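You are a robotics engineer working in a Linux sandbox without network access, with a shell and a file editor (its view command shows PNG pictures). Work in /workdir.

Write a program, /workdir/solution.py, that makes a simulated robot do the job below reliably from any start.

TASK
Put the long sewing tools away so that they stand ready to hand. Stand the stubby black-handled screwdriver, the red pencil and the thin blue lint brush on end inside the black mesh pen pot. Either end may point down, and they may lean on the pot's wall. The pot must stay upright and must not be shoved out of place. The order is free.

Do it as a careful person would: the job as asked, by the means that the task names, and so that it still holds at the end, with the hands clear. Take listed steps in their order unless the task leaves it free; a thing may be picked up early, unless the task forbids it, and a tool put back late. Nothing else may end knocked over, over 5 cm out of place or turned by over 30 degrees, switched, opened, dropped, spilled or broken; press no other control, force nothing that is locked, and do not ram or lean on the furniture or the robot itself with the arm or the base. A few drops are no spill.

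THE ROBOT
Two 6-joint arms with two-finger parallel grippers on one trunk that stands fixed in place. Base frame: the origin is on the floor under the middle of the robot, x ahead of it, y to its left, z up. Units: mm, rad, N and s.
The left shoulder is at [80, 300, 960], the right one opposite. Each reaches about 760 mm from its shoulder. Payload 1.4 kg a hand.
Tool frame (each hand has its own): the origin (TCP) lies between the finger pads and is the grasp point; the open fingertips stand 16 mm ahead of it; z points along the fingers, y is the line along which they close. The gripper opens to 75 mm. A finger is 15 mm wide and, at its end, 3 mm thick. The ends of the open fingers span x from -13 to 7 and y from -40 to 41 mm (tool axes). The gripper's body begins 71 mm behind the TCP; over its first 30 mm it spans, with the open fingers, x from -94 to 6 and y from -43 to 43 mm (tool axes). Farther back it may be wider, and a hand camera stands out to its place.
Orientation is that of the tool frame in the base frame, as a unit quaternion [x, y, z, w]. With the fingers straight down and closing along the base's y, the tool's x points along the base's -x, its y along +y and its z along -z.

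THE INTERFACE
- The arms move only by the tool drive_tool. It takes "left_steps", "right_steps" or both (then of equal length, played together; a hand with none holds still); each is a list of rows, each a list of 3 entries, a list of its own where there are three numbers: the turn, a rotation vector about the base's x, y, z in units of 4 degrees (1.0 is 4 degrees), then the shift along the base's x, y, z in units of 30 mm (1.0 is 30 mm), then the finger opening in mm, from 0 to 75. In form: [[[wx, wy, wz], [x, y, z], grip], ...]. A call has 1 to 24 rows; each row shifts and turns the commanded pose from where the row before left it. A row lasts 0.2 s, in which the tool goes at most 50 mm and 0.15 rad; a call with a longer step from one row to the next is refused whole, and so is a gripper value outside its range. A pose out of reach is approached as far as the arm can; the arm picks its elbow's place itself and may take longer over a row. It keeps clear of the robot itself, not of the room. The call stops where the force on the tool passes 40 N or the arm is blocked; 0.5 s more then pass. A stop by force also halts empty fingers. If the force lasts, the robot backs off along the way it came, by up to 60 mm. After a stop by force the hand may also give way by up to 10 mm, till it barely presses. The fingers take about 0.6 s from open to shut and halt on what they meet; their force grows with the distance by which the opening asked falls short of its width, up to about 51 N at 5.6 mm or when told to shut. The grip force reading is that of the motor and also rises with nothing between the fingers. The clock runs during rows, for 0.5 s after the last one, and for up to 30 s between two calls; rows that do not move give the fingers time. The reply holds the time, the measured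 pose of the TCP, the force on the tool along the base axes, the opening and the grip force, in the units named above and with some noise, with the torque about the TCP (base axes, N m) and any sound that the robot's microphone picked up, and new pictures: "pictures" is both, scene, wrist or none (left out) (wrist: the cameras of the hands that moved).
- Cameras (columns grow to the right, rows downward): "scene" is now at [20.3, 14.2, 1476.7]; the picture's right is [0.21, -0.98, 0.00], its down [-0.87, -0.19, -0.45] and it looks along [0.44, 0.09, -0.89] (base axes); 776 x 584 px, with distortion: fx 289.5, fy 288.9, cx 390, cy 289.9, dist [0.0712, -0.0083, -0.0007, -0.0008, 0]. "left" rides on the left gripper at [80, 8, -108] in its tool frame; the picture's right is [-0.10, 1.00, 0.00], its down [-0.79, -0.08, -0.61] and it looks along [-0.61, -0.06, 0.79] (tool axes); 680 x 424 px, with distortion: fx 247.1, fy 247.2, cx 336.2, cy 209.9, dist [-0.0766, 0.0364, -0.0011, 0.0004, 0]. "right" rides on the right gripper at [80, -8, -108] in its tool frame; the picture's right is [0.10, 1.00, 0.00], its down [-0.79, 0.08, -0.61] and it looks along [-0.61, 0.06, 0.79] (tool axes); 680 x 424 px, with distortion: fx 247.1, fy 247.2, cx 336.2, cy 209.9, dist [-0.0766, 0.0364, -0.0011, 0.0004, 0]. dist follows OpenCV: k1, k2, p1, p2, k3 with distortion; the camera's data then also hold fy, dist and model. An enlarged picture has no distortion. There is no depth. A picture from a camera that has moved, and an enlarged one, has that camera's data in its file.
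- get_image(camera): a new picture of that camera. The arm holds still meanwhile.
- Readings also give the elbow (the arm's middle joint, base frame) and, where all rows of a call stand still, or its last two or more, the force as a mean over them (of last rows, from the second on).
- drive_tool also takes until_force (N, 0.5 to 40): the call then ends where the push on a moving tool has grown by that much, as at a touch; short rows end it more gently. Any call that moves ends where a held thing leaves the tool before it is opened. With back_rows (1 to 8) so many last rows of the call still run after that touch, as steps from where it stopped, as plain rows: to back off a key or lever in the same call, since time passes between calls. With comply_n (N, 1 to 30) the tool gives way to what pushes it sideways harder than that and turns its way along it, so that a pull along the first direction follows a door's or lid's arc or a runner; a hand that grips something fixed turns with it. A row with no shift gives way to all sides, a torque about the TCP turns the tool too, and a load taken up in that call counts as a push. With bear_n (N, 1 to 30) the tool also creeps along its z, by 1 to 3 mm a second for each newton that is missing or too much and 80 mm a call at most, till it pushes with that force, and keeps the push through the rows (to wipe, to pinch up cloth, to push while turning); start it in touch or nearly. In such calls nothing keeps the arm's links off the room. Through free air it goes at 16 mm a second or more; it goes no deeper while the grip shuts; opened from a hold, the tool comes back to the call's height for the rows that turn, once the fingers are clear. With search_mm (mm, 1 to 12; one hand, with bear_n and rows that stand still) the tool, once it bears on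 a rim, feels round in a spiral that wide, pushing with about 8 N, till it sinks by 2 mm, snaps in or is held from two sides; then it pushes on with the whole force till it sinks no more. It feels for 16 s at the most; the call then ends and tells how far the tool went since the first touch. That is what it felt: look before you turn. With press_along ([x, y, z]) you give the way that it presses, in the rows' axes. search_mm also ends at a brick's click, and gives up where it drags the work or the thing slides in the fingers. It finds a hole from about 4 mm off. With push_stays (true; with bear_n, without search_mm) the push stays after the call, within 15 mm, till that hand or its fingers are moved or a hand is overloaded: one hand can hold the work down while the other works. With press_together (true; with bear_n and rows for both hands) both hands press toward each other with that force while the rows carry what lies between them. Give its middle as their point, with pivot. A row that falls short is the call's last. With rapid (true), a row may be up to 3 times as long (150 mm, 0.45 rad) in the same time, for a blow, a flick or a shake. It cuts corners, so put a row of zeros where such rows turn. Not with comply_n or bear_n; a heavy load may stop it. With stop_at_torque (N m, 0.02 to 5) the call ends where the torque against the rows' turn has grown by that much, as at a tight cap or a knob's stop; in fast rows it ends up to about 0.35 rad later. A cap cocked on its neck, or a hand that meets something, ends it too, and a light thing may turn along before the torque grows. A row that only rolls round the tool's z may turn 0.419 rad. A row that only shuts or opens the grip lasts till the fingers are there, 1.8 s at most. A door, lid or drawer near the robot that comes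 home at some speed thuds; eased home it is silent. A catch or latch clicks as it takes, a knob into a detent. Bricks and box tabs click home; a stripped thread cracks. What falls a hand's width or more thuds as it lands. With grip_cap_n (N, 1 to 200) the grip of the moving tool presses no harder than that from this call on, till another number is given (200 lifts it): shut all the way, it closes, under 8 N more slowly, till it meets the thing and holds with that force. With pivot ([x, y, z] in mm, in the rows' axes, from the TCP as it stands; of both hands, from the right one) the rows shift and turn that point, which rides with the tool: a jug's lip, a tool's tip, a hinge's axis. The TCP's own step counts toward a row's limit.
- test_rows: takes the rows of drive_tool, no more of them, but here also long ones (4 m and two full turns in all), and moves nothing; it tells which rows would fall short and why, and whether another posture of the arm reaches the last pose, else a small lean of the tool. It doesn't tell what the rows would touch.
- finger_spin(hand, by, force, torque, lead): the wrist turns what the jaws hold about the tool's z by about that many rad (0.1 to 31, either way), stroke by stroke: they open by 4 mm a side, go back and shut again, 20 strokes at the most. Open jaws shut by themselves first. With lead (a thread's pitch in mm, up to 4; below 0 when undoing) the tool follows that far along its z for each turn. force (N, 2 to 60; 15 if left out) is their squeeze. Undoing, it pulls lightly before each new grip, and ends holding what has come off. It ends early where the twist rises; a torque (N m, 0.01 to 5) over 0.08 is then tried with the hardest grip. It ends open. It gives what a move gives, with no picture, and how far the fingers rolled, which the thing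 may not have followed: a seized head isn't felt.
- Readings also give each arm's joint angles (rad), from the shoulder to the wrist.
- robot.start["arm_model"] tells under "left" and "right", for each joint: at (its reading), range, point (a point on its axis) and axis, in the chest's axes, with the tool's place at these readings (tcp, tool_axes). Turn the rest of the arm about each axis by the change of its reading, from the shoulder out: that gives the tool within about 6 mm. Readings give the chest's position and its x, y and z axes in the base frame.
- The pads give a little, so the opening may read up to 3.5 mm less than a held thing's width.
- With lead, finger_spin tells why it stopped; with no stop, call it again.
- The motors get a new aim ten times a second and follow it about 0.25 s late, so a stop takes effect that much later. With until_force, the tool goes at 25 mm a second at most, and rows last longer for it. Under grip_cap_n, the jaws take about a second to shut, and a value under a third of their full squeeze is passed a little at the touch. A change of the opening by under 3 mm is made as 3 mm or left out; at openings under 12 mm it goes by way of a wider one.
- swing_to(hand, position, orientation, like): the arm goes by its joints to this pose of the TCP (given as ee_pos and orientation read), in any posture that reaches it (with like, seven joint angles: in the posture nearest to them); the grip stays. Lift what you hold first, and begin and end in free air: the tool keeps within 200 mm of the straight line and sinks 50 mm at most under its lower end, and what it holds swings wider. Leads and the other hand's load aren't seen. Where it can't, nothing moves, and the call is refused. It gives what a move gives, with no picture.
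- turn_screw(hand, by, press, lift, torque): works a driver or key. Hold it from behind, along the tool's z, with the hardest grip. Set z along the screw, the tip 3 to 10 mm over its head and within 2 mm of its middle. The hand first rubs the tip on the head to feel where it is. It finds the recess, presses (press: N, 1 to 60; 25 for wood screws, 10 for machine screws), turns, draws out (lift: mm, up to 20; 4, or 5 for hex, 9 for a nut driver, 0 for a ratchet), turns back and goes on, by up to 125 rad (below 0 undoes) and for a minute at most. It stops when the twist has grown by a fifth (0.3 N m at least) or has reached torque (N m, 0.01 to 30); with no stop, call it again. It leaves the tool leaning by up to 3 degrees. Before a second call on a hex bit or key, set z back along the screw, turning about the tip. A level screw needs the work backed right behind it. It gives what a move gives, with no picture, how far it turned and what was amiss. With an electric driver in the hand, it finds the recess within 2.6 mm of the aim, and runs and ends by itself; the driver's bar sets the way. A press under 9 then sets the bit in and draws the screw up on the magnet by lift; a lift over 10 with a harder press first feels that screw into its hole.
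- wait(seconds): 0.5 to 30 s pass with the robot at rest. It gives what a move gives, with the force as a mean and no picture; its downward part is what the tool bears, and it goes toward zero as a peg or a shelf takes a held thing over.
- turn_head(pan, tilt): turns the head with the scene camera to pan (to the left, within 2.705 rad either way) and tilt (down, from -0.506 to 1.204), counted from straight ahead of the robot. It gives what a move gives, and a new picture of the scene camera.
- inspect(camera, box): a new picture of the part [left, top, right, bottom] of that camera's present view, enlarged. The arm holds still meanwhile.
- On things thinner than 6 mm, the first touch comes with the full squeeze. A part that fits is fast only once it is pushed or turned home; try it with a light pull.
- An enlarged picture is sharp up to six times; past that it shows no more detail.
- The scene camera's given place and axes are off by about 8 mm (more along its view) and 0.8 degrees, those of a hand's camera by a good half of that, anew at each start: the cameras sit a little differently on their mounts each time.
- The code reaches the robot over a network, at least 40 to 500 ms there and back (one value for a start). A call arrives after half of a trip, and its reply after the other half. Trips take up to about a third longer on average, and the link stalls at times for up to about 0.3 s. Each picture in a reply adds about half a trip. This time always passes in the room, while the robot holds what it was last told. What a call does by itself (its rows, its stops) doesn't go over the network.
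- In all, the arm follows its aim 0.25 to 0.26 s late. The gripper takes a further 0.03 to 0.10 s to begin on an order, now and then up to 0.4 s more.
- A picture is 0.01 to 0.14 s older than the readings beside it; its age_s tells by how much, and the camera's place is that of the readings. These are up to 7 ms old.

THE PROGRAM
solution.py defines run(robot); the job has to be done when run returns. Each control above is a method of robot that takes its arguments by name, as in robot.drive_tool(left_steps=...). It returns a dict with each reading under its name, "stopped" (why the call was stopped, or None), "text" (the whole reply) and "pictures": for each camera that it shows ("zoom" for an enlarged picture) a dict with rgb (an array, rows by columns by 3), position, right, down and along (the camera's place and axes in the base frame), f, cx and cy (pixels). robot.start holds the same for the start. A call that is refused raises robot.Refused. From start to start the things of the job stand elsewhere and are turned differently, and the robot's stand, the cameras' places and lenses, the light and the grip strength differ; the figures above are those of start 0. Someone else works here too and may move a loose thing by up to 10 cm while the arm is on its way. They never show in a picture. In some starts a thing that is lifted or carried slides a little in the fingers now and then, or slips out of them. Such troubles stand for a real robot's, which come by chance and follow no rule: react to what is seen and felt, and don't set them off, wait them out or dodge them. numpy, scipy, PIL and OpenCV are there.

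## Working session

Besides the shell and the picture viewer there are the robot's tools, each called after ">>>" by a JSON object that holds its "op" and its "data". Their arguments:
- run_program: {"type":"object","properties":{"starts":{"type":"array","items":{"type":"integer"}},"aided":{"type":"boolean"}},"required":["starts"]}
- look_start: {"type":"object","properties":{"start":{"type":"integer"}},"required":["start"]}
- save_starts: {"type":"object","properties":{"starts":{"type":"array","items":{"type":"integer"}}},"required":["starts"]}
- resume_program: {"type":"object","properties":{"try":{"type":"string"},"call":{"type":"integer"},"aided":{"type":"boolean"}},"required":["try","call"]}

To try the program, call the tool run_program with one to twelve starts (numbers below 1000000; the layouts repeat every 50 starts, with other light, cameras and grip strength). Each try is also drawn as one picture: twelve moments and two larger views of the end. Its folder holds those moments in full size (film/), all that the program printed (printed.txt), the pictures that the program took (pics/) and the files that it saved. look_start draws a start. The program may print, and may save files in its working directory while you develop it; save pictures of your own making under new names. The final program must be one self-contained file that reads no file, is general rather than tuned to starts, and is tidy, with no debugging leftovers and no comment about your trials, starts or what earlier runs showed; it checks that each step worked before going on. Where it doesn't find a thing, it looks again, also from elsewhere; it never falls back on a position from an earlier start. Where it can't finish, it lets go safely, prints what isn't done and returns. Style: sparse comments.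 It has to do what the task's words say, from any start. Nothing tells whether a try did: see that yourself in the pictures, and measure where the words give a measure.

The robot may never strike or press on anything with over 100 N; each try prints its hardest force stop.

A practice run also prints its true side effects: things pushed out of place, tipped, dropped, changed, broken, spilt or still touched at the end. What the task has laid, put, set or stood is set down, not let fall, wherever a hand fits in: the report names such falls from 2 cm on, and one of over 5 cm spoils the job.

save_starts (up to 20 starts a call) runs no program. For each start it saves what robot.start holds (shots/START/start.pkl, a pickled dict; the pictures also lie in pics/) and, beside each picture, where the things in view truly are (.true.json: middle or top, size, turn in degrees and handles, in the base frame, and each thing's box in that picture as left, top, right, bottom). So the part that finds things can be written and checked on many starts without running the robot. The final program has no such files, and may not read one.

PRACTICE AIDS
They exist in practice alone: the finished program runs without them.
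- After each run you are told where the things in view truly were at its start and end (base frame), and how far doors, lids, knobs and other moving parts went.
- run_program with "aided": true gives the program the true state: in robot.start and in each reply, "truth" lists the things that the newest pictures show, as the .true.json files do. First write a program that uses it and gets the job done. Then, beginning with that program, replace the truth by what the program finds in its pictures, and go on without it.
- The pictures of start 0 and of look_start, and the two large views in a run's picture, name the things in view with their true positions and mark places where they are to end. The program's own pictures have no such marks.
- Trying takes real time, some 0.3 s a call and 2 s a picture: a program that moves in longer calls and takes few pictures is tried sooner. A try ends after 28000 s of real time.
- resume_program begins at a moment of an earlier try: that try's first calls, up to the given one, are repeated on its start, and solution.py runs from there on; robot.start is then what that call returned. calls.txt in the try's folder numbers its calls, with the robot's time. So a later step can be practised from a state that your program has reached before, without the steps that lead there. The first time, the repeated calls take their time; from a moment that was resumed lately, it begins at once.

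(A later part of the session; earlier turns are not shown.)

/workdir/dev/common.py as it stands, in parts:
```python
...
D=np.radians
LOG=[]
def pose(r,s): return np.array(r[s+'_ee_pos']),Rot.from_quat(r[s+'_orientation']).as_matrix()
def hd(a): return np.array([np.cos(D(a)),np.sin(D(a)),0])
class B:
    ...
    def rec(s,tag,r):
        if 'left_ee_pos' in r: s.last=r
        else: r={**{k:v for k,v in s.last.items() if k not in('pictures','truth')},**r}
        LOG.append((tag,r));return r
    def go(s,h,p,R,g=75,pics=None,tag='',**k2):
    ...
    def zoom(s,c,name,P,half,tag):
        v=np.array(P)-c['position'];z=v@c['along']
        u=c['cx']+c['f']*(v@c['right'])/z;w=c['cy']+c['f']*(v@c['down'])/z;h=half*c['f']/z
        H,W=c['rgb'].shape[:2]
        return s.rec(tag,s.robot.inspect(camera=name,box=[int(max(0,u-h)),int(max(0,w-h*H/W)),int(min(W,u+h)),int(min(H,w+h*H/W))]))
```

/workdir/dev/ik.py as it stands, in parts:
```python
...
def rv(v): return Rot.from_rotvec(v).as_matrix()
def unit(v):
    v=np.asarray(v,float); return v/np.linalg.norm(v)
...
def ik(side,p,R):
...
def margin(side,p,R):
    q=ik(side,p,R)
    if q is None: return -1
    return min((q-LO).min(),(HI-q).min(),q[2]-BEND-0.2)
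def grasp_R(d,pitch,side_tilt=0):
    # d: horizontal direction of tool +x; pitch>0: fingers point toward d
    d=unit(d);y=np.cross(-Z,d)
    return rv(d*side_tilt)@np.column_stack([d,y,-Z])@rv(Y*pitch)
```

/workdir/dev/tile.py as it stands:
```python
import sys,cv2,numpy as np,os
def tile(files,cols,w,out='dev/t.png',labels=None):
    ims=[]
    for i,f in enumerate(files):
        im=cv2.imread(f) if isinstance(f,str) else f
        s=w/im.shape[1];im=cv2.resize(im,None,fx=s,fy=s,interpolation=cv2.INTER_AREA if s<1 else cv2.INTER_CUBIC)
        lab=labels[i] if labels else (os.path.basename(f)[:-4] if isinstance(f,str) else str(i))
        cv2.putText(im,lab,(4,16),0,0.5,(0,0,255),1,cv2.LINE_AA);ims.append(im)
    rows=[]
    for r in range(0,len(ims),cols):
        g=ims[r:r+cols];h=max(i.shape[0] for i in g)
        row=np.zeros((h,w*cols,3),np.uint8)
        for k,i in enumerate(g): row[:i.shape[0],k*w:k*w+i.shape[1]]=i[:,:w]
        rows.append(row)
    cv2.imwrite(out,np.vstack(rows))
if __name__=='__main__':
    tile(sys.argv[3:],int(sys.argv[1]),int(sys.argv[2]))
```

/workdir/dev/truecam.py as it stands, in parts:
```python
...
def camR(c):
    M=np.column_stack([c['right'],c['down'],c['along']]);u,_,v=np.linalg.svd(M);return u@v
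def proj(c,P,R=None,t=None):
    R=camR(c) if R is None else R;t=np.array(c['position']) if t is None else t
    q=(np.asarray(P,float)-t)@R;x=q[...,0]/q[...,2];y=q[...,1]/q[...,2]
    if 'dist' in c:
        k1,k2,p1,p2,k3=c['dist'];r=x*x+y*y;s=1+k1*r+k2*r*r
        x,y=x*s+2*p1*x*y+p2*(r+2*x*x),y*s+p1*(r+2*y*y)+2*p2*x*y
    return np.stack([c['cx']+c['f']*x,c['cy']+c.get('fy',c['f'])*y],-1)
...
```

View /workdir/dev/t.png

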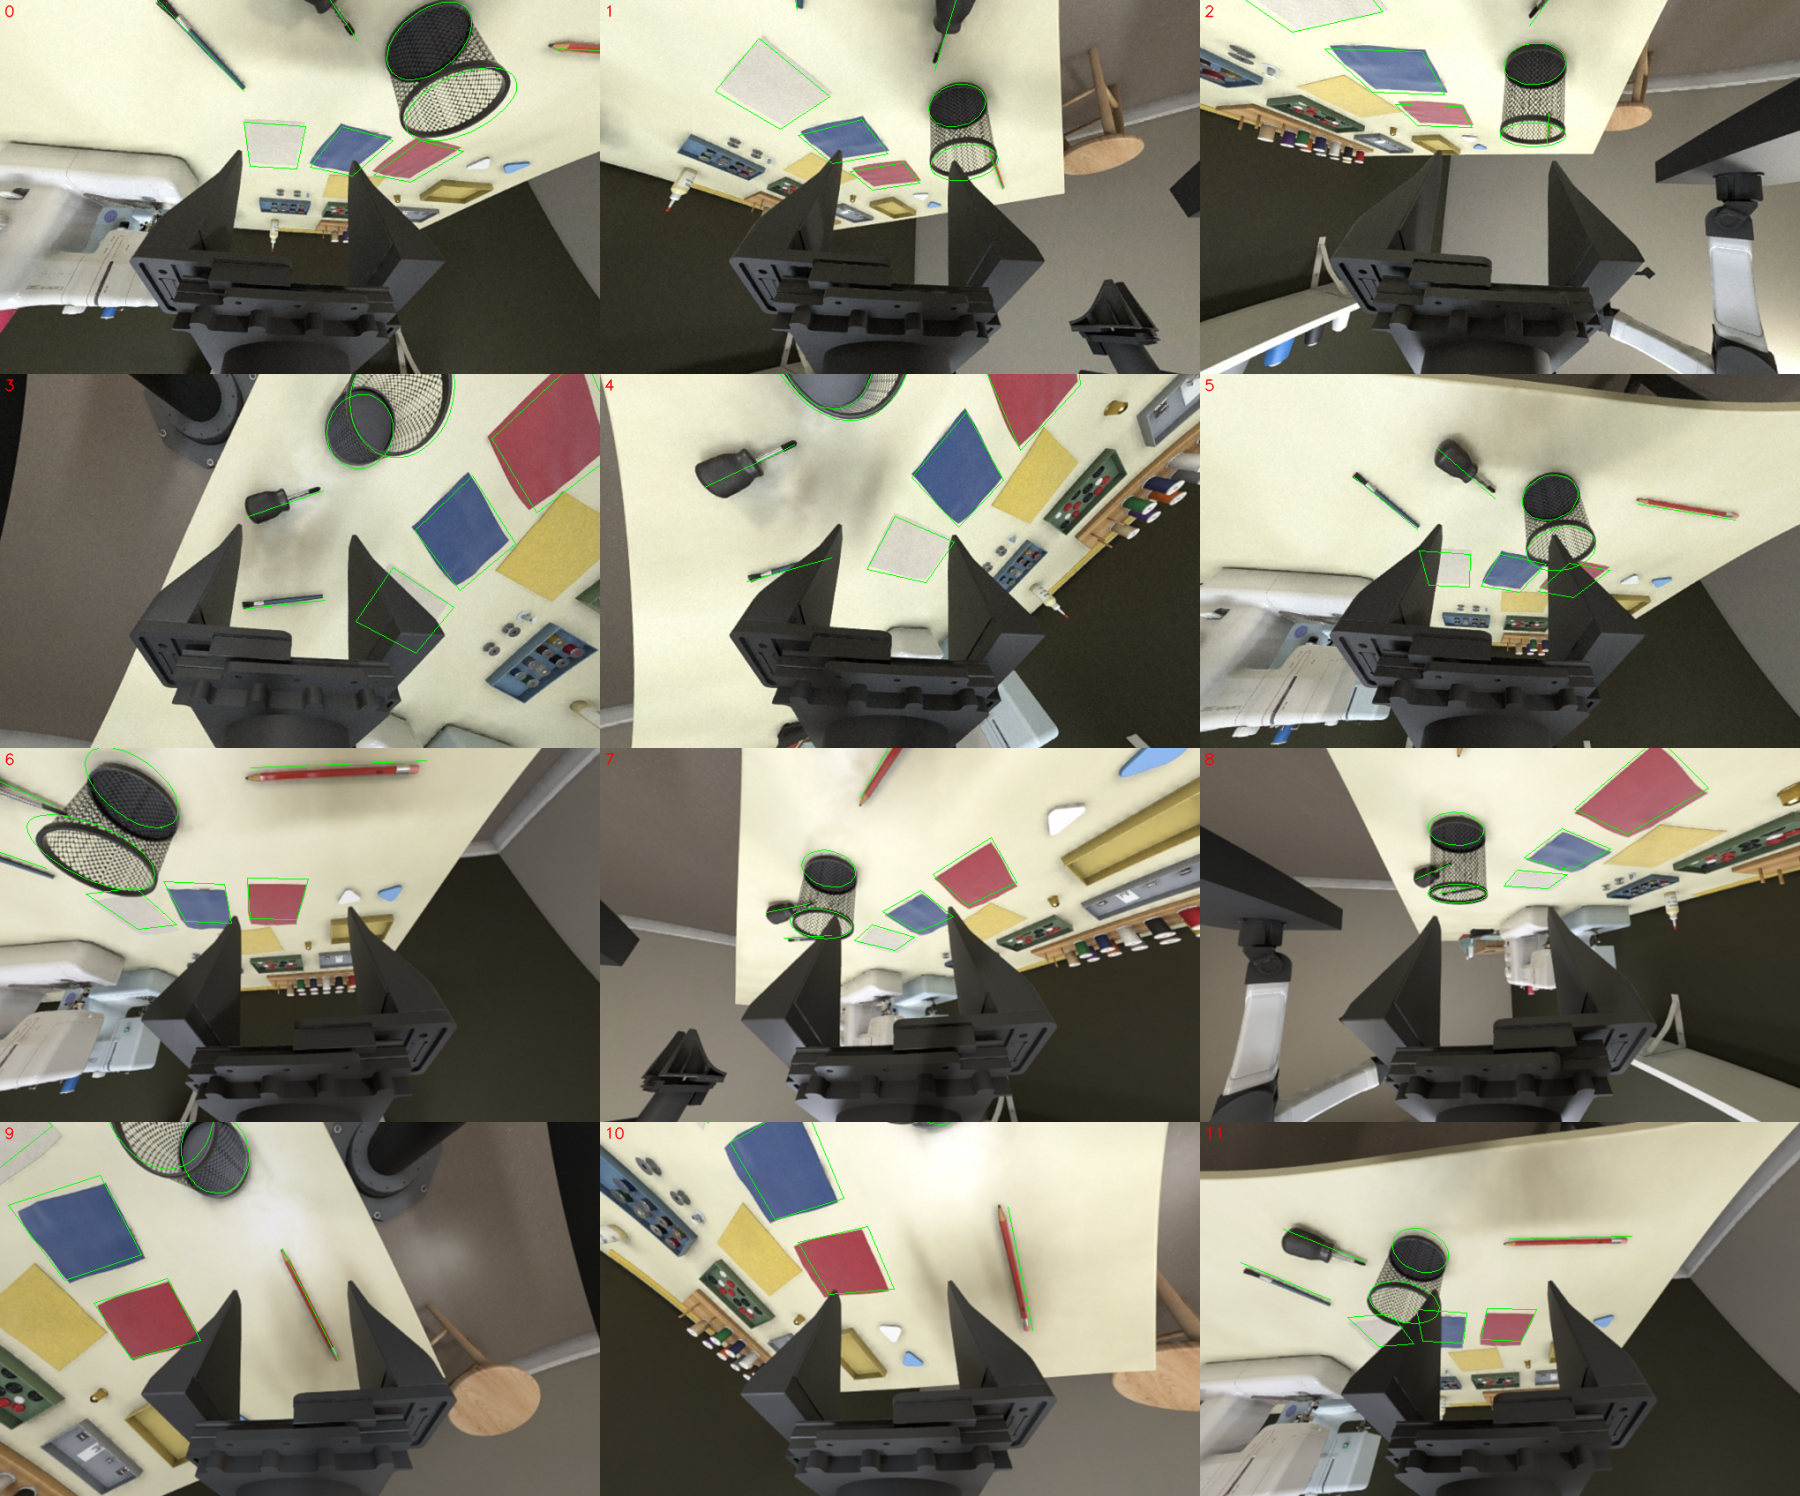

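```bash
cd /workdir && cat > dev/fitcam.py <<'E'
from align import *
def contours(T):
    C=[]  # point, outward point, kind
    def seg(a,b,n,out,kind):
        for s in np.linspace(0,1,n): p=a+(b-a)*s;C.append((p,p+out,kind))
    for t in T:
        if t['name'] in('cotton swatch','denim swatch'):
            P=np.array(t['corners']);c=P.mean(0)
            for i in range(4):
                a,b=P[i],P[(i+1)%4];o=unit(np.cross(b-a,Z));o*=np.sign(o@(a-c))
                seg(a+(b-a)*.05,a+(b-a)*.15,2,o,0);seg(a+(b-a)*.85,a+(b-a)*.95,2,o,0)
        if t['name']=='pen pot':
            for a in np.linspace(0,2*np.pi,36,endpoint=False):
                o=np.array([np.cos(a),np.sin(a),0]);c=np.array(t['centre'])*[1,1,0]
                C.append((c+o*38+[0,0,876],c+o*39+[0,0,876],1))
        if t['name'] in('pencil','lint brush'):
            d=rv(Z*np.radians(t['yaw']))@X;c=np.array(t['centre']);n=np.cross(Z,d);L=t['size'][0]/2
            seg(c-d*(L-30),c+d*(L-30),8,n,2)
            for s in(1,-1):
                for k in range(3):C.append((c+d*s*L,c+d*s*(L+1),0))
    return np.array([c[0] for c in C]),np.array([c[1] for c in C]),np.array([c[2] for c in C])
def fitcam(c,T,hand=True,dbg=None):
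    P,Q,K=contours(T);R0_=camR(c);t0=np.array(c['position']);x=np.zeros(6)
    g=cv2.GaussianBlur(c['rgb'].min(2).astype(np.float32),(0,0),0.7);H,W=g.shape
    def pr(x,P): return proj(c,P,rv(x[:3])@R0_,t0+x[3:]*300)
    q=(P-t0)@R0_;u=pr(x,P)
    ok=(q[:,2]>30)&(np.abs(q[:,0]/q[:,2])<1.5)&(u[:,0]>5)&(u[:,0]<W-5)&(u[:,1]>5)&(u[:,1]<H-5)
    if hand: ok&=~((u[:,1]>175)&(np.abs(u[:,0]-336)<75+(u[:,1]-175)*1.1))
    P,Q,K=P[ok],Q[ok],K[ok]
    if len(P)<15: return None
    rad=np.where(K==1,2,3.7)*c['f']/np.linalg.norm(P-t0,axis=1)
    def prof(x,s):
        u=pr(x,P);n=pr(x,Q)-u;n/=np.linalg.norm(n,axis=1,keepdims=True)
        def at(o):
            w=u[:,None]+n[:,None]*(s[None]+o[:,None])[...,None];return map_coordinates(g,[w[...,1],w[...,0]],order=1,mode='nearest')
        one=np.ones(len(P))
        e=np.where((K==0)[:,None],at(one*1.2)-at(-one*1.2),(at(rad+1.5)+at(-rad-1.5))/2-(at(rad*.4)+at(-rad*.4)+at(one*0))/3)
        return u,n,e
    for rng in(14,12,8,5,3,3,2):
        s=np.arange(-rng,rng+.01,.25);u,n,e=prof(x,s)
        k=(e*(1-0.3*np.abs(s)/rng)).argmax(1);w=e.max(1)>20;tg=u+n*s[k][:,None]
        f=lambda x:np.r_[(((pr(x,P)-tg)*n).sum(1))[w],x*8]
        r=least_squares(f,x,loss='cauchy',f_scale=max(rng/5,0.7));x=r.x
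    return rv(x[:3])@R0_,t0+x[3:]*300,np.median(np.abs(r.fun[:-6])),w.sum()
if __name__=='__main__':
  for fn in sys.argv[1:]:
    L=pickle.load(open(fn,'rb'));T={}
    for tag,r in L:
        for t in r.get('truth',[]): T.setdefault(t['name'],t)
    T=list(T.values())
    for tag,r in L:
        for n,c in r.get('pictures',{}).items():
            if n=='zoom' and tag not in('zl','zr'): continue
            f=fitcam(c,T,n in('left','right'))
            if f is None: continue
            dR=f[0]@camR(c).T
            if n in('left','right'):
                p,R=pose(r,n);pt=f[1]+dR@(p-c['position'])
                print(f'{tag:9s}',ik(n,p,R),'rot(tool)',np.degrees(R.T@Rot.from_matrix(dR).as_rotvec()),'tcp(base)',(pt-p).round(0),'res %.2f %d'%f[2:])
            else: print(tag,np.degrees(Rot.from_matrix(dR).as_rotvec()),f[1]-c['position'],'res %.2f %d'%f[2:])
E
python3 dev/fitcam.py runs/004_start21/log.pkl runs/004_start4/log.pkl runs/003_start4/log.pkl
```

```text
start [0.02 1.64 0.87] [2.32 1.26 3.22] res 0.04 89
start     [ 0.01  0.47  1.63  1.04 -0.01 -0.  ] rot(tool) [-2.79 -4.59  2.66] tcp(base) [-12. -16.  -1.] res 0.45 15
start     [-0.    0.47  1.63  1.05  0.01  0.  ] rot(tool) [ 2.35 -1.26  0.8 ] tcp(base) [  6.  -5. -15.] res 0.21 14
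head [-0.07  1.82  0.81] [4.32 0.58 4.57] res 0.04 88
zl [-7.64 -3.21  1.18] [-51.08  77.6  -21.36] res 0.23 28
zr [-2.41 -6.87 -0.4 ] [-43.8   29.   -92.17] res 0.39 21
w0right   [ 0.37  0.4   1.43  0.91 -0.15  0.34] rot(tool) [ 0.81 -1.75 -0.53] tcp(base) [0. 8. 2.] res 0.31 63
w1right   [ 0.31  0.43  1.39  0.94  0.22 -0.51] rot(tool) [ 0.51 -0.    0.24] tcp(base) [-2.  1.  8.] res 0.21 46
w2right   [ 0.18  0.34  1.62  0.73  0.65 -0.88] rot(tool) [ 0.69 -0.24 -0.35] tcp(base) [-2.  1.  4.] res 0.23 80
w3right   [0.14 0.7  1.17 1.37 0.34 1.25] rot(tool) [-0.79 -0.92 -0.14] tcp(base) [1. 1. 4.] res 0.29 37
w4right   [0.3  0.66 1.15 1.   0.05 1.44] rot(tool) [-0.38 -0.72 -0.03] tcp(base) [-2. -0.  6.] res 0.05 42
w5right   [ 0.56  0.35  1.49  1.08 -0.13  0.54] rot(tool) [ 0.51 -0.07  0.36] tcp(base) [1. 2. 6.] res 0.03 40
w6left    [-0.37  0.41  1.42  0.91  0.15 -0.34] rot(tool) [-2.59  1.49  0.29] tcp(base) [-2. -7.  0.] res 0.21 60
w7left    [-0.32  0.42  1.4   0.94 -0.22  0.51] rot(tool) [1.45 0.89 0.34] tcp(base) [3. 7. 1.] res 0.05 41
w8left    [-0.18  0.34  1.62  0.73 -0.65  0.87] rot(tool) [ 4.47  6.37 -5.6 ] tcp(base) [  9. -20.  -0.] res 0.32 24
w9left    [-0.15  0.69  1.18  1.36 -0.33 -1.25] rot(tool) [-1.01  0.27 -0.16] tcp(base) [-4. -1. 14.] res 0.15 46
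w10left   [-0.3   0.67  1.13  1.03 -0.05 -1.44] rot(tool) [-1.38  2.39 -0.1 ] tcp(base) [-2.  8. -0.] res 0.19 34
w11left   [-0.56  0.35  1.49  1.08  0.13 -0.55] rot(tool) [0.2  2.07 0.59] tcp(base) [1. 7. 2.] res 0.06 45
start [ 0.53 -0.07  0.56] [ 6.52 -2.09 -7.8 ] res 0.03 88
start     [ 0.    0.47  1.63  1.04 -0.01 -0.  ] rot(tool) [-12.38   5.12   8.38] tcp(base) [-47.   2. -42.] res 0.57 33
start     [ 0.    0.46  1.63  1.04 -0.01  0.01] rot(tool) [-0.37 11.54 -1.86] tcp(base) [ 11. -15.  20.] res 0.09 17
head [ 0.4  -0.24  0.6 ] [ 6.77 -2.91 -7.17] res 0.02 86
zl [ 0.29 -0.27  0.83] [ 9.02 -2.36 -8.21] res 0.43 69
zr [0.77 0.22 0.58] [12.65 -6.15 -1.04] res 0.38 59
w0right   [ 0.37  0.42  1.41  0.92 -0.14  0.33] rot(tool) [-0.79  1.23  0.94] tcp(base) [-4.  0.  0.] res 0.45 62
w1right   [ 0.32  0.43  1.39  0.95  0.21 -0.51] rot(tool) [-1.51 -0.73  1.03] tcp(base) [-1.  0. -5.] res 0.06 33
w2right   [ 0.18  0.33  1.63  0.72  0.65 -0.88] rot(tool) [-0.72 -1.26  1.22] tcp(base) [-2.  2. -2.] res 0.25 87
w3right   [0.15 0.7  1.18 1.36 0.34 1.25] rot(tool) [-0.02  1.72  1.03] tcp(base) [6. 3. 3.] res 0.24 65
w4right   [0.3  0.67 1.14 1.01 0.05 1.44] rot(tool) [0.85 1.71 0.98] tcp(base) [ 3. -0. -2.] res 0.05 48
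w5right   [ 0.56  0.35  1.49  1.08 -0.13  0.55] rot(tool) [-0.98  2.38  0.55] tcp(base) [ 2. -1. -3.] res 0.09 27
w6left    [-0.37  0.41  1.41  0.92  0.15 -0.34] rot(tool) [-2.85  3.85 -2.07] tcp(base) [-6. -7. -6.] res 0.26 46
w7left    [-0.32  0.43  1.38  0.95 -0.22  0.51] rot(tool) [ 2.68  3.11 -1.93] tcp(base) [-4. 10.  0.] res 0.05 37
w8left    [-0.18  0.34  1.62  0.73 -0.65  0.88] rot(tool) [ 3.54  1.27 -3.12] tcp(base) [ 2. 10. -3.] res 0.06 74
w9left    [-0.14  0.7   1.17  1.37 -0.34 -1.25] rot(tool) [-3.37  1.57 -2.07] tcp(base) [ 1. -3. 15.] res 0.33 46
w10left   [-0.3   0.66  1.13  1.02 -0.05 -1.44] rot(tool) [-11.69 -10.15   8.19] tcp(base) [ 34. -33.   3.] res 0.57 16
w11left   [-0.55  0.35  1.48  1.09  0.13 -0.55] rot(tool) [ 0.37  4.56 -0.1 ] tcp(base) [-3. 16. -2.] res 0.01 33
start [ 0.53 -0.07  0.56] [ 6.52 -2.09 -7.8 ] res 0.03 88
start     [ 0.    0.47  1.63  1.04 -0.01 -0.  ] rot(tool) [-12.38   5.12   8.38] tcp(base) [-47.   2. -42.] res 0.57 33
start     [ 0.    0.46  1.63  1.04 -0.01  0.01] rot(tool) [-0.37 11.54 -1.86] tcp(base) [ 11. -15.  20.] res 0.09 17
head [ 0.33 -0.24  0.65] [ 6.47 -2.39 -6.73] res 0.02 90
w0        [-0.23  0.72  0.91  1.46 -0.01 -0.23] rot(tool) [ 0.84  4.66 -0.69] tcp(base) [-0.  3.  4.] res 0.10 60
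w1        [-0.22  0.76  1.08  1.09  0.06 -0.22] rot(tool) [-0.32  8.04  0.42] tcp(base) [10. -9.  0.] res 0.32 15
w3        [-0.17  0.65  1.29  1.21  0.   -0.94] rot(tool) [-1.31  4.37 -0.43] tcp(base) [-4.  3.  4.] res 0.12 34
w4        [-0.13  0.59  1.47  1.1  -0.33 -1.53] rot(tool) [-4.55  0.62 -2.68] tcp(base) [ 1. -4. 15.] res 0.20 26
w5        [-0.38  0.84  0.55  1.22 -0.   -0.04] rot(tool) [-57.93  17.45  30.62] tcp(base) [   6. -174.  -32.] res 0.18 14
w6        [-0.16  0.13  1.61  1.07  0.05 -0.13] rot(tool) [ 1.09  4.54 -0.5 ] tcp(base) [-4. -2. -2.] res 0.14 61
w7        [ 0.23  0.71  0.92  1.5  -0.    0.23] rot(tool) [-1.23  0.97  1.36] tcp(base) [1. 1. 1.] res 0.11 55
w8        [ 0.22  0.76  1.06  1.06 -0.04  0.22] rot(tool) [-1.33  2.11  1.4 ] tcp(base) [-0.  1.  1.] res 0.29 44
w10       [ 0.18  0.64  1.3   1.21 -0.01  0.94] rot(tool) [-2.37  1.57  0.78] tcp(base) [  5.   3. -15.] res 0.20 28
w11       [0.13 0.59 1.47 1.1  0.33 1.53] rot(tool) [1.26 0.85 1.2 ] tcp(base) [6. 3. 4.] res 0.14 34
w12       [0.38 0.83 0.56 1.22 0.01 0.04] rot(tool) [-1.16 -0.22  1.23] tcp(base) [  1.   3. -12.] res 0.04 56
w13       [ 0.16  0.14  1.62  1.07 -0.05  0.14] rot(tool) [-1.01  1.49  1.01] tcp(base) [1. 4. 2.] res 0.47 55
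```

```bash
cd /workdir && cat > dev/t1.py <<'E'
from ik import *
np.set_printoptions(precision=2,suppress=True)
H=np.array([32,0,1488.])
for axis in(1,0):
  best=[]
  for p in [np.array([x,y,z],float) for x in(350,400,450,500) for y in(-100,0,100) for z in(950,1000,1050,1100)]:
    v=unit(H-p);a=unit(np.cross(v,Z));b=np.cross(v,a)
    for sg in(1,-1):
        for th in np.radians(np.arange(0,360,10)):
            z=a*np.cos(th)+b*np.sin(th)
            R=np.column_stack([np.cross(v*sg,z),v*sg,z]) if axis==1 else np.column_stack([v*sg,np.cross(z,v*sg),z])
            best.append((margin('left',p,R),list(p),Rot.from_matrix(R).as_rotvec().round(4).tolist(),ik('left',p,R)))
  best.sort(key=lambda b:-b[0]);print(best[0]);print(best[5])
E
python3 dev/t1.py
```

```text
(np.float64(0.5143318442221418), [np.float64(350.0), np.float64(0.0), np.float64(1100.0)], [0.4765, 1.7098, -1.8202], array([-0.4 ,  0.07,  2.28, -0.99, -1.02, -1.07]))
(np.float64(0.41319017881937636), [np.float64(500.0), np.float64(-100.0), np.float64(1100.0)], [0.6471, 1.4411, -1.8792], array([-0.46,  0.85,  1.3 , -1.12, -1.03, -1.19]))
(np.float64(0.6028806451618793), [np.float64(350.0), np.float64(0.0), np.float64(1100.0)], [1.298, 0.7323, -0.6144], array([-0.52, -0.15,  2.45, -0.91, -0.91,  0.54]))
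(np.float64(0.4801105040789757), [np.float64(450.0), np.float64(100.0), np.float64(1100.0)], [1.2377, 0.7541, -0.3193], array([-0.17,  0.  ,  2.37, -1.06, -1.03,  0.61]))
```

```bash
cd /workdir && cat dev/ik.py dev/common.py > solution.py && cat >> solution.py <<'E'
def run(robot):
    b=B(robot);T={t['name']:t for t in robot.start['truth']}
    for h,sg in(('left',1),('right',-1)): b.go(h,[300,420*sg,1000],grasp_R(hd(180+20*sg),D(-10)),tag='park')
    c=b.rec('head',robot.turn_head(pan=0,tilt=0.95))['pictures']['scene']
    p=np.array([350,0,1100.])
    R=rv([0.4765, 1.7098, -1.8202])
    b.go('left',p,R,g=0,tag='side');b.zoom(c,'scene',p+R@[-10,0,-50],170,'side0');b.zoom(c,'scene',p+R@[-10,0,-10],70,'side0b')
    R=rv([1.298, 0.7323, -0.6144])
    for g in(0,40):
        b.go('left',p,R,g=g,tag='front');b.zoom(c,'scene',p+R@[-10,0,-50],170,f'front{g}')
    b.zoom(c,'scene',p+R@[-10,0,-10],70,'front40b')
    # touch tests
    R=grasp_R(hd(85),D(25))
    b.go('left',[470,330,1000],R,g=30,tag='over')
    b.go('left',[470,330,835],R,g=30,tag='low')
    for k in range(14):
        r=robot.drive_tool(left_steps=[[[0,0,0],[0,0,-4/30],30]]);print(835-4*(k+1),r['left_ee_pos'],r['left_ft_force'],r['stopped'])
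        if r['left_ft_force'][2]>15: break
    r=robot.drive_tool(left_steps=[[[0,0,0],[0,0,4*(k+1)/30/2],30]]*2);print(r['left_ee_pos'],r['left_ft_force'])
    for uf in(2,4):
        r=robot.drive_tool(left_steps=[[[0,0,0],[0,0,-4/30],30]]*15,until_force=uf);print(uf,r['left_ee_pos'],r['left_ft_force'],r['stopped'],r['t'])
        r=robot.drive_tool(left_steps=[[[0,0,0],[0,0,0],30]]*2);print(r['left_ee_pos'],r['left_ft_force'])
        r=robot.drive_tool(left_steps=[[[0,0,0],[0,0,15/30],30]]*2);print(r['left_ee_pos'],r['left_ft_force'])
    pickle.dump(LOG,open('log.pkl','wb'))
E
```

```text
(no output)
```

>>> {"op": "run_program", "data": {"starts": [4], "aided": true}}

```text
start 4: the program ran to its end; ended at 52 s after 36 calls; force stops 0; side effects: none; picture: runs/005_start4/film.png
truly, at the start (base frame, mm): stubby screwdriver middle [472.0, -187.0, 796.0], turned -23.0 degrees; pen pot middle [509.0, -20.0, 829.0], turned 97.0 degrees; pencil middle [377.0, 217.0, 784.0], turned 97.0 degrees; lint brush middle [441.0, -108.0, 784.0], turned 11.0 degrees; marking chalk middle [671.0, 289.0, 783.0], turned -20.0 degrees; marking chalk middle [674.0, 361.0, 783.0], turned -70.0 degrees; calico swatch middle [674.0, -133.0, 780.0], its own corners [[607.0, -81.0, 781.0], [611.0, -180.0, 780.0], [740.0, -182.0, 780.0], [735.0, -84.0, 781.0]], 100% lying open; cotton swatch middle [683.0, 147.0, 780.0], its own corners [[629.0, 212.0, 780.0], [611.0, 115.0, 782.0], [736.0, 84.0, 780.0], [754.0, 181.0, 780.0]], 100% lying open; empty parts tray middle [790.0, 320.0, 789.0], turned -90.0 degrees; front machine bobbin cover middle [796.0, -402.0, 861.0], slid to 0.0 (shut 0.0, open 32.0); bobbin middle [797.0, -400.0, 853.0], turned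 -90.0 degrees; denim swatch middle [673.0, 6.0, 781.0], its own corners [[621.0, 72.0, 781.0], [600.0, -24.0, 781.0], [724.0, -57.0, 781.0], [745.0, 39.0, 781.0]], 100% lying open; front machine threader grip middle [826.0, -378.0, 917.0], turned to -0.0 degrees (shut 0.0, open 10.0); front machine take-up lever middle [791.0, -419.0, 1047.0], slid to 0.0 (shut 0.0, open 46.0); front machine needle bar middle [830.0, -400.0, 930.0], slid to 0.0 (shut 0.0, open 32.0)
truly, at the end (base frame, mm): stubby screwdriver middle [472.0, -187.0, 796.0], turned -23.0 degrees; pen pot middle [509.0, -20.0, 829.0], turned 97.0 degrees; pencil middle [377.0, 217.0, 784.0], turned 97.0 degrees; lint brush middle [441.0, -108.0, 784.0], turned 11.0 degrees; marking chalk middle [671.0, 289.0, 783.0], turned -20.0 degrees; cotton swatch middle [683.0, 147.0, 780.0], its own corners [[629.0, 212.0, 780.0], [611.0, 115.0, 782.0], [736.0, 84.0, 780.0], [754.0, 181.0, 780.0]], 100% lying open; empty parts tray middle [790.0, 320.0, 789.0], turned -90.0 degrees; denim swatch middle [673.0, 6.0, 781.0], its own corners [[621.0, 72.0, 781.0], [600.0, -24.0, 781.0], [724.0, -57.0, 781.0], [745.0, 39.0, 781.0]], 100% lying open; thimble middle [850.0, 200.0, 790.0], turned -90.0 degrees
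truly, parts that move: front machine bobbin cover slides from 0 (shut) to 32 (open) mm: 0 at the start, 0 to 0 on the way, 0 at the end; front machine threader grip turns from 0 (shut) to 10 (open) degrees: -0 at the start, -0 to -0 on the way, -0 at the end; front machine take-up lever slides from 0 (shut) to 46 (open) mm: 0 at the start, 0 to 0 on the way, 0 at the end; front machine needle bar slides from 0 (shut) to 32 (open) mm: 0 at the start, 0 to 0 on the way, 0 at the end
park left at [303.8 421.  999.4] err [ 3.8  1.  -0.6] [ 0.18  0.24 -0.09] [5.9, 1.7, 3.4] 74.9 None 2.2
park right at [ 301.6 -422.5  998. ] err [ 1.6 -2.5 -2. ] [-0.27  0.37 -0.04] [1.1, -0.2, -0.1] 74.9 None 4.3
side left at [ 352.1    2.2 1102.1] err [2.1 2.2 2.1] [ 0.08 -0.04  0.63] [3.1, -0.5, 0.5] 0.0 None 13.0
front left at [ 352.4    0.9 1098.3] err [ 2.4  0.9 -1.7] [ 0.19  0.48 -0.02] [4.5, -2.5, -1.3] 0.0 None 18.9
front left at [ 352.4    1.  1098.7] err [ 2.4  1.  -1.3] [ 0.14  0.1  -0.15] [3.2, 0.0, -0.9] 40.0 None 20.4
over left at [ 468.5  328.3 1001.6] err [-1.5 -1.7  1.6] [-0.59 -0.64  0.12] [-5.6, 0.4, -2.6] 30.1 None 28.5
low left at [470.6 329.2 839.7] err [ 0.6 -0.8  4.7] [-0.61 -0.99  0.21] [0.3, -0.3, 3.1] 30.1 None 30.9
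831 [470.6, 328.9, 835.1] [-0.3, -0.6, 1.1] None
827 [470.7, 328.9, 831.3] [-1.3, 0.2, 1.3] None
823 [470.8, 328.9, 827.3] [0.5, 0.8, 0.5] None
819 [471.8, 328.8, 824.0] [0.7, -1.0, 1.9] None
815 [472.1, 328.6, 819.4] [-0.6, -0.7, 1.6] None
811 [471.7, 328.7, 815.8] [0.6, -0.4, 1.9] None
807 [471.7, 328.7, 812.0] [-0.9, -1.3, 2.4] None
803 [472.4, 328.6, 807.6] [-0.8, 0.2, 1.7] None
799 [471.6, 328.8, 803.5] [-1.0, 0.2, 2.3] None
795 [471.7, 327.9, 803.3] [-1.2, -0.4, 2.6] None
791 [471.6, 328.7, 802.9] [-3.6, 0.8, 4.5] None
787 [471.7, 328.8, 802.5] [-4.2, -0.4, 7.6] None
783 [471.7, 328.5, 802.2] [-5.8, -0.7, 8.5] None
779 [471.8, 328.6, 802.1] [-7.3, -1.3, 8.6] None
[466.0, 331.0, 830.3] [1.0, -1.3, -3.2]
2 [466.0, 330.3, 830.1] [0.4, -0.6, -0.7] stopped in row 2 (left hand): the force on the tool changed by as much as was asked; the commanded pose now lies on the row's line, as far along as the tool got 46.3
[466.0, 330.3, 830.1] [0.1, -0.3, -0.4]
[463.5, 330.9, 852.9] [2.6, -0.8, -2.0]
4 [465.0, 330.6, 852.6] [1.8, -1.9, -0.2] stopped in row 2 (left hand): the force on the tool changed by as much as was asked; the commanded pose now lies on the row's line, as far along as the tool got 49.7
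[465.7, 330.0, 852.6] [3.1, 0.1, -0.8]
[464.3, 330.7, 876.4] [-0.4, -0.2, -1.7]
```

```bash
cd /workdir && cat > dev/t2.py <<'E'
from truecam import *
from tile import tile
L=dict(pickle.load(open('runs/005_start4/log.pkl','rb')))
ims=[]
for tag,ax,half in(('side0',0,150),('side0b',0,50),('front0',1,150),('front40b',1,50)):
    r=L[tag];c=r['pictures']['zoom'];p,R=pose(r,'left')
    n=700;a=np.linspace(-half,half,n);z=np.linspace(-half,half,n)-(half-30)
    A,Zz=np.meshgrid(a,z);P=p+A[...,None]*R[:,ax]+Zz[...,None]*R[:,2]
    u=proj(c,P).astype(np.float32);im=cv2.remap(c['rgb'][...,::-1].copy(),u[...,0],u[...,1],cv2.INTER_CUBIC)
    im=(255*(im/255.)**0.55).astype(np.uint8)
    st=20 if half>100 else 10
    for k in range(-300,300,st):
        x=int((k-a[0])/(2*half)*n);y=int((k-z[0])/(2*half)*n)
        ov=im.copy();cv2.line(ov,(x,0),(x,n),(0,255,0),1);cv2.line(ov,(0,y),(n,y),(0,255,0),1);im=cv2.addWeighted(im,0.75,ov,0.25,0)
        cv2.putText(im,str(k),(x-8,n-4),0,0.35,(0,0,255));cv2.putText(im,str(k),(0,y),0,0.35,(0,0,255))
    ims.append(im)
tile(ims,2,700)
E
python3 dev/t2.py
```

```text
(no output)
```

View /workdir/dev/t.png

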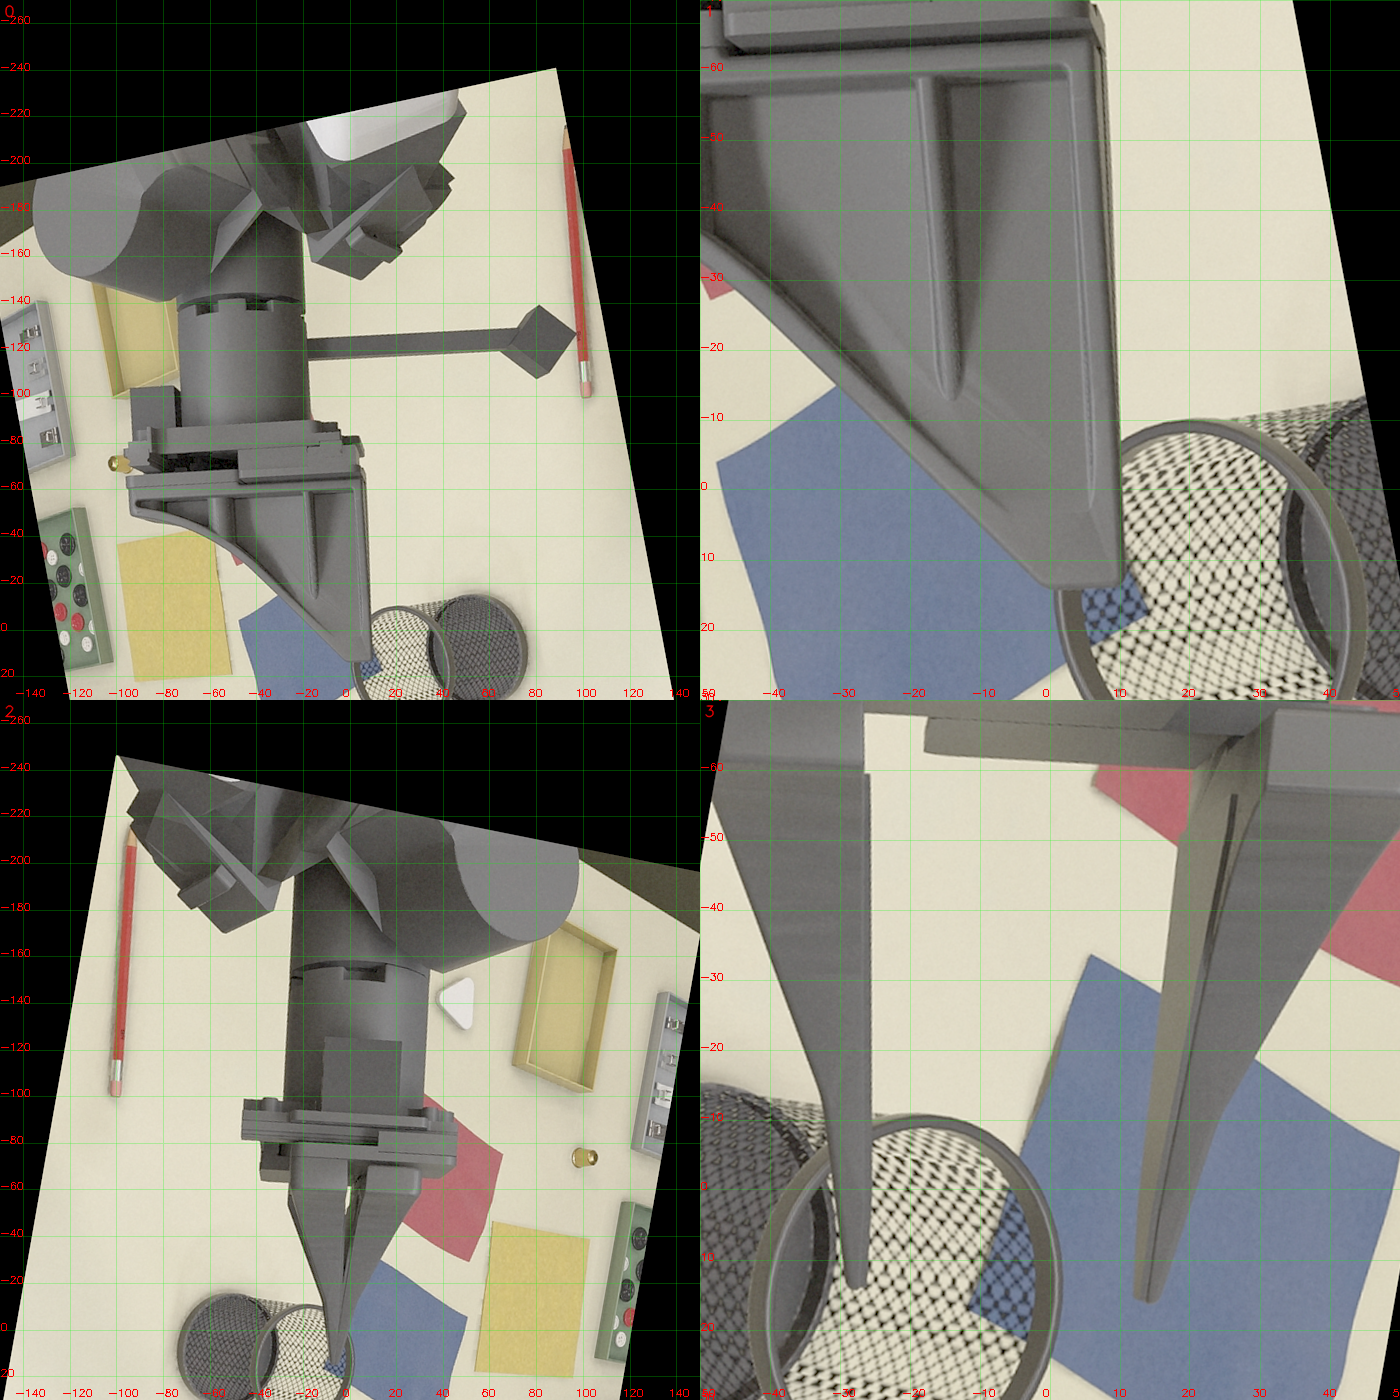

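```bash
cd /workdir && python3 - <<'E'
import sys;sys.path.insert(0,'dev')
from tile import tile
fs=[f'shots/{i}/pics/000_{"left" if i%2 else "right"}.png' for i in range(20)]
tile(fs,5,380,labels=[str(i) for i in range(20)])
E
```

```text
(no output)
```

View /workdir/dev/t.png

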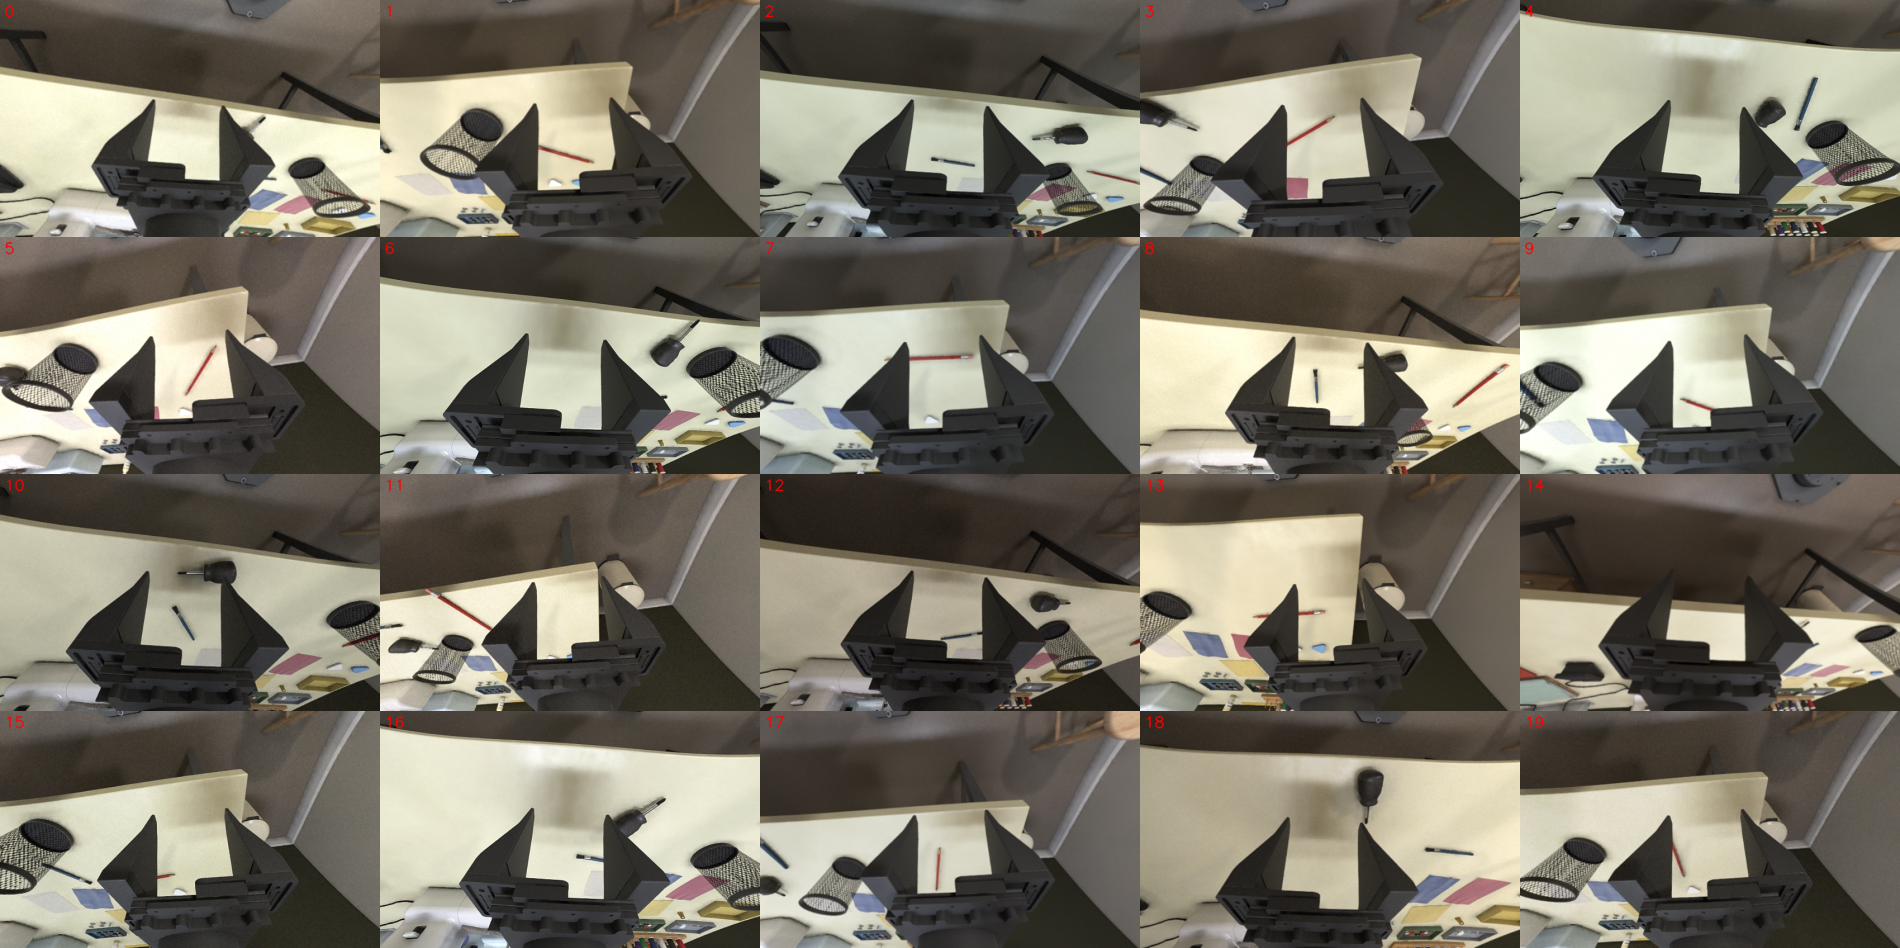

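```bash
cd /workdir && cat > dev/t3.py <<'E'
from fitcam import *
from tile import tile
ims=[]
for fn in('runs/004_start21/log.pkl','runs/004_start4/log.pkl'):
    LL=pickle.load(open(fn,'rb'));L=dict(LL);T={t['name']:t for _,r in LL for t in r.get('truth',[])}
    f=fitcam(L['head']['pictures']['scene'],list(T.values()),False)
    for n in('stubby screwdriver','pencil','lint brush'):
        c=L[n]['pictures']['zoom'];t=T[n];d=rv(Z*np.radians(t['yaw']))@X;v=unit(np.array(t['centre'])-f[1]);m=unit(np.cross(d,v))
        a=np.arange(-100,100,1/6);b=np.arange(-25,25,1/6) if n[0]=='s' else np.arange(-10,10,1/6)
        A,Bb=np.meshgrid(a,b);P=t['centre']+A[...,None]*d+Bb[...,None]*m
        u=proj(c,P,f[0],f[1]).astype(np.float32);im=cv2.remap(c['rgb'][...,::-1].copy(),u[...,0],u[...,1],cv2.INTER_CUBIC)
        for k in range(-100,100,10):
            x=(k+100)*6;cv2.line(im,(x,0),(x,12),(0,0,255),1);cv2.putText(im,str(k),(x+2,10),0,0.35,(0,0,255))
        for k in range(-20,21,5):
            y=int((k-b[0])*6);cv2.line(im,(0,y),(10,y),(0,0,255),1);cv2.putText(im,str(k),(12,y+3),0,0.35,(0,0,255))
        ims.append(im);print(n,'view angle to axis',np.degrees(np.arccos(v@d)))
    c=L['pen pot']['pictures']['zoom'];im=c['rgb'][...,::-1].copy();a=np.linspace(0,6.3,90);t=T['pen pot']
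    for r,z,col in((40,876,(0,255,0)),(36,876,(0,255,255)),(40,781,(0,255,0)),(40,788,(0,0,255))):
        for u in proj(c,np.c_[t['centre'][0]+r*np.cos(a),t['centre'][1]+r*np.sin(a),z+0*a],f[0],f[1]): cv2.circle(im,(int(u[0]),int(u[1])),1,col,-1)
    pot=im
cv2.imwrite('dev/t.png',np.vstack(ims+[np.pad(pot,((0,0),(0,1200-776),(0,0)))]))
E
python3 dev/t3.py
```

```text
stubby screwdriver view angle to axis 78.73013277696835
pencil view angle to axis 105.6146629398152
lint brush view angle to axis 104.66089495412268
stubby screwdriver view angle to axis 55.52919252294928
pencil view angle to axis 77.28891063680265
lint brush view angle to axis 62.5344815712559
```

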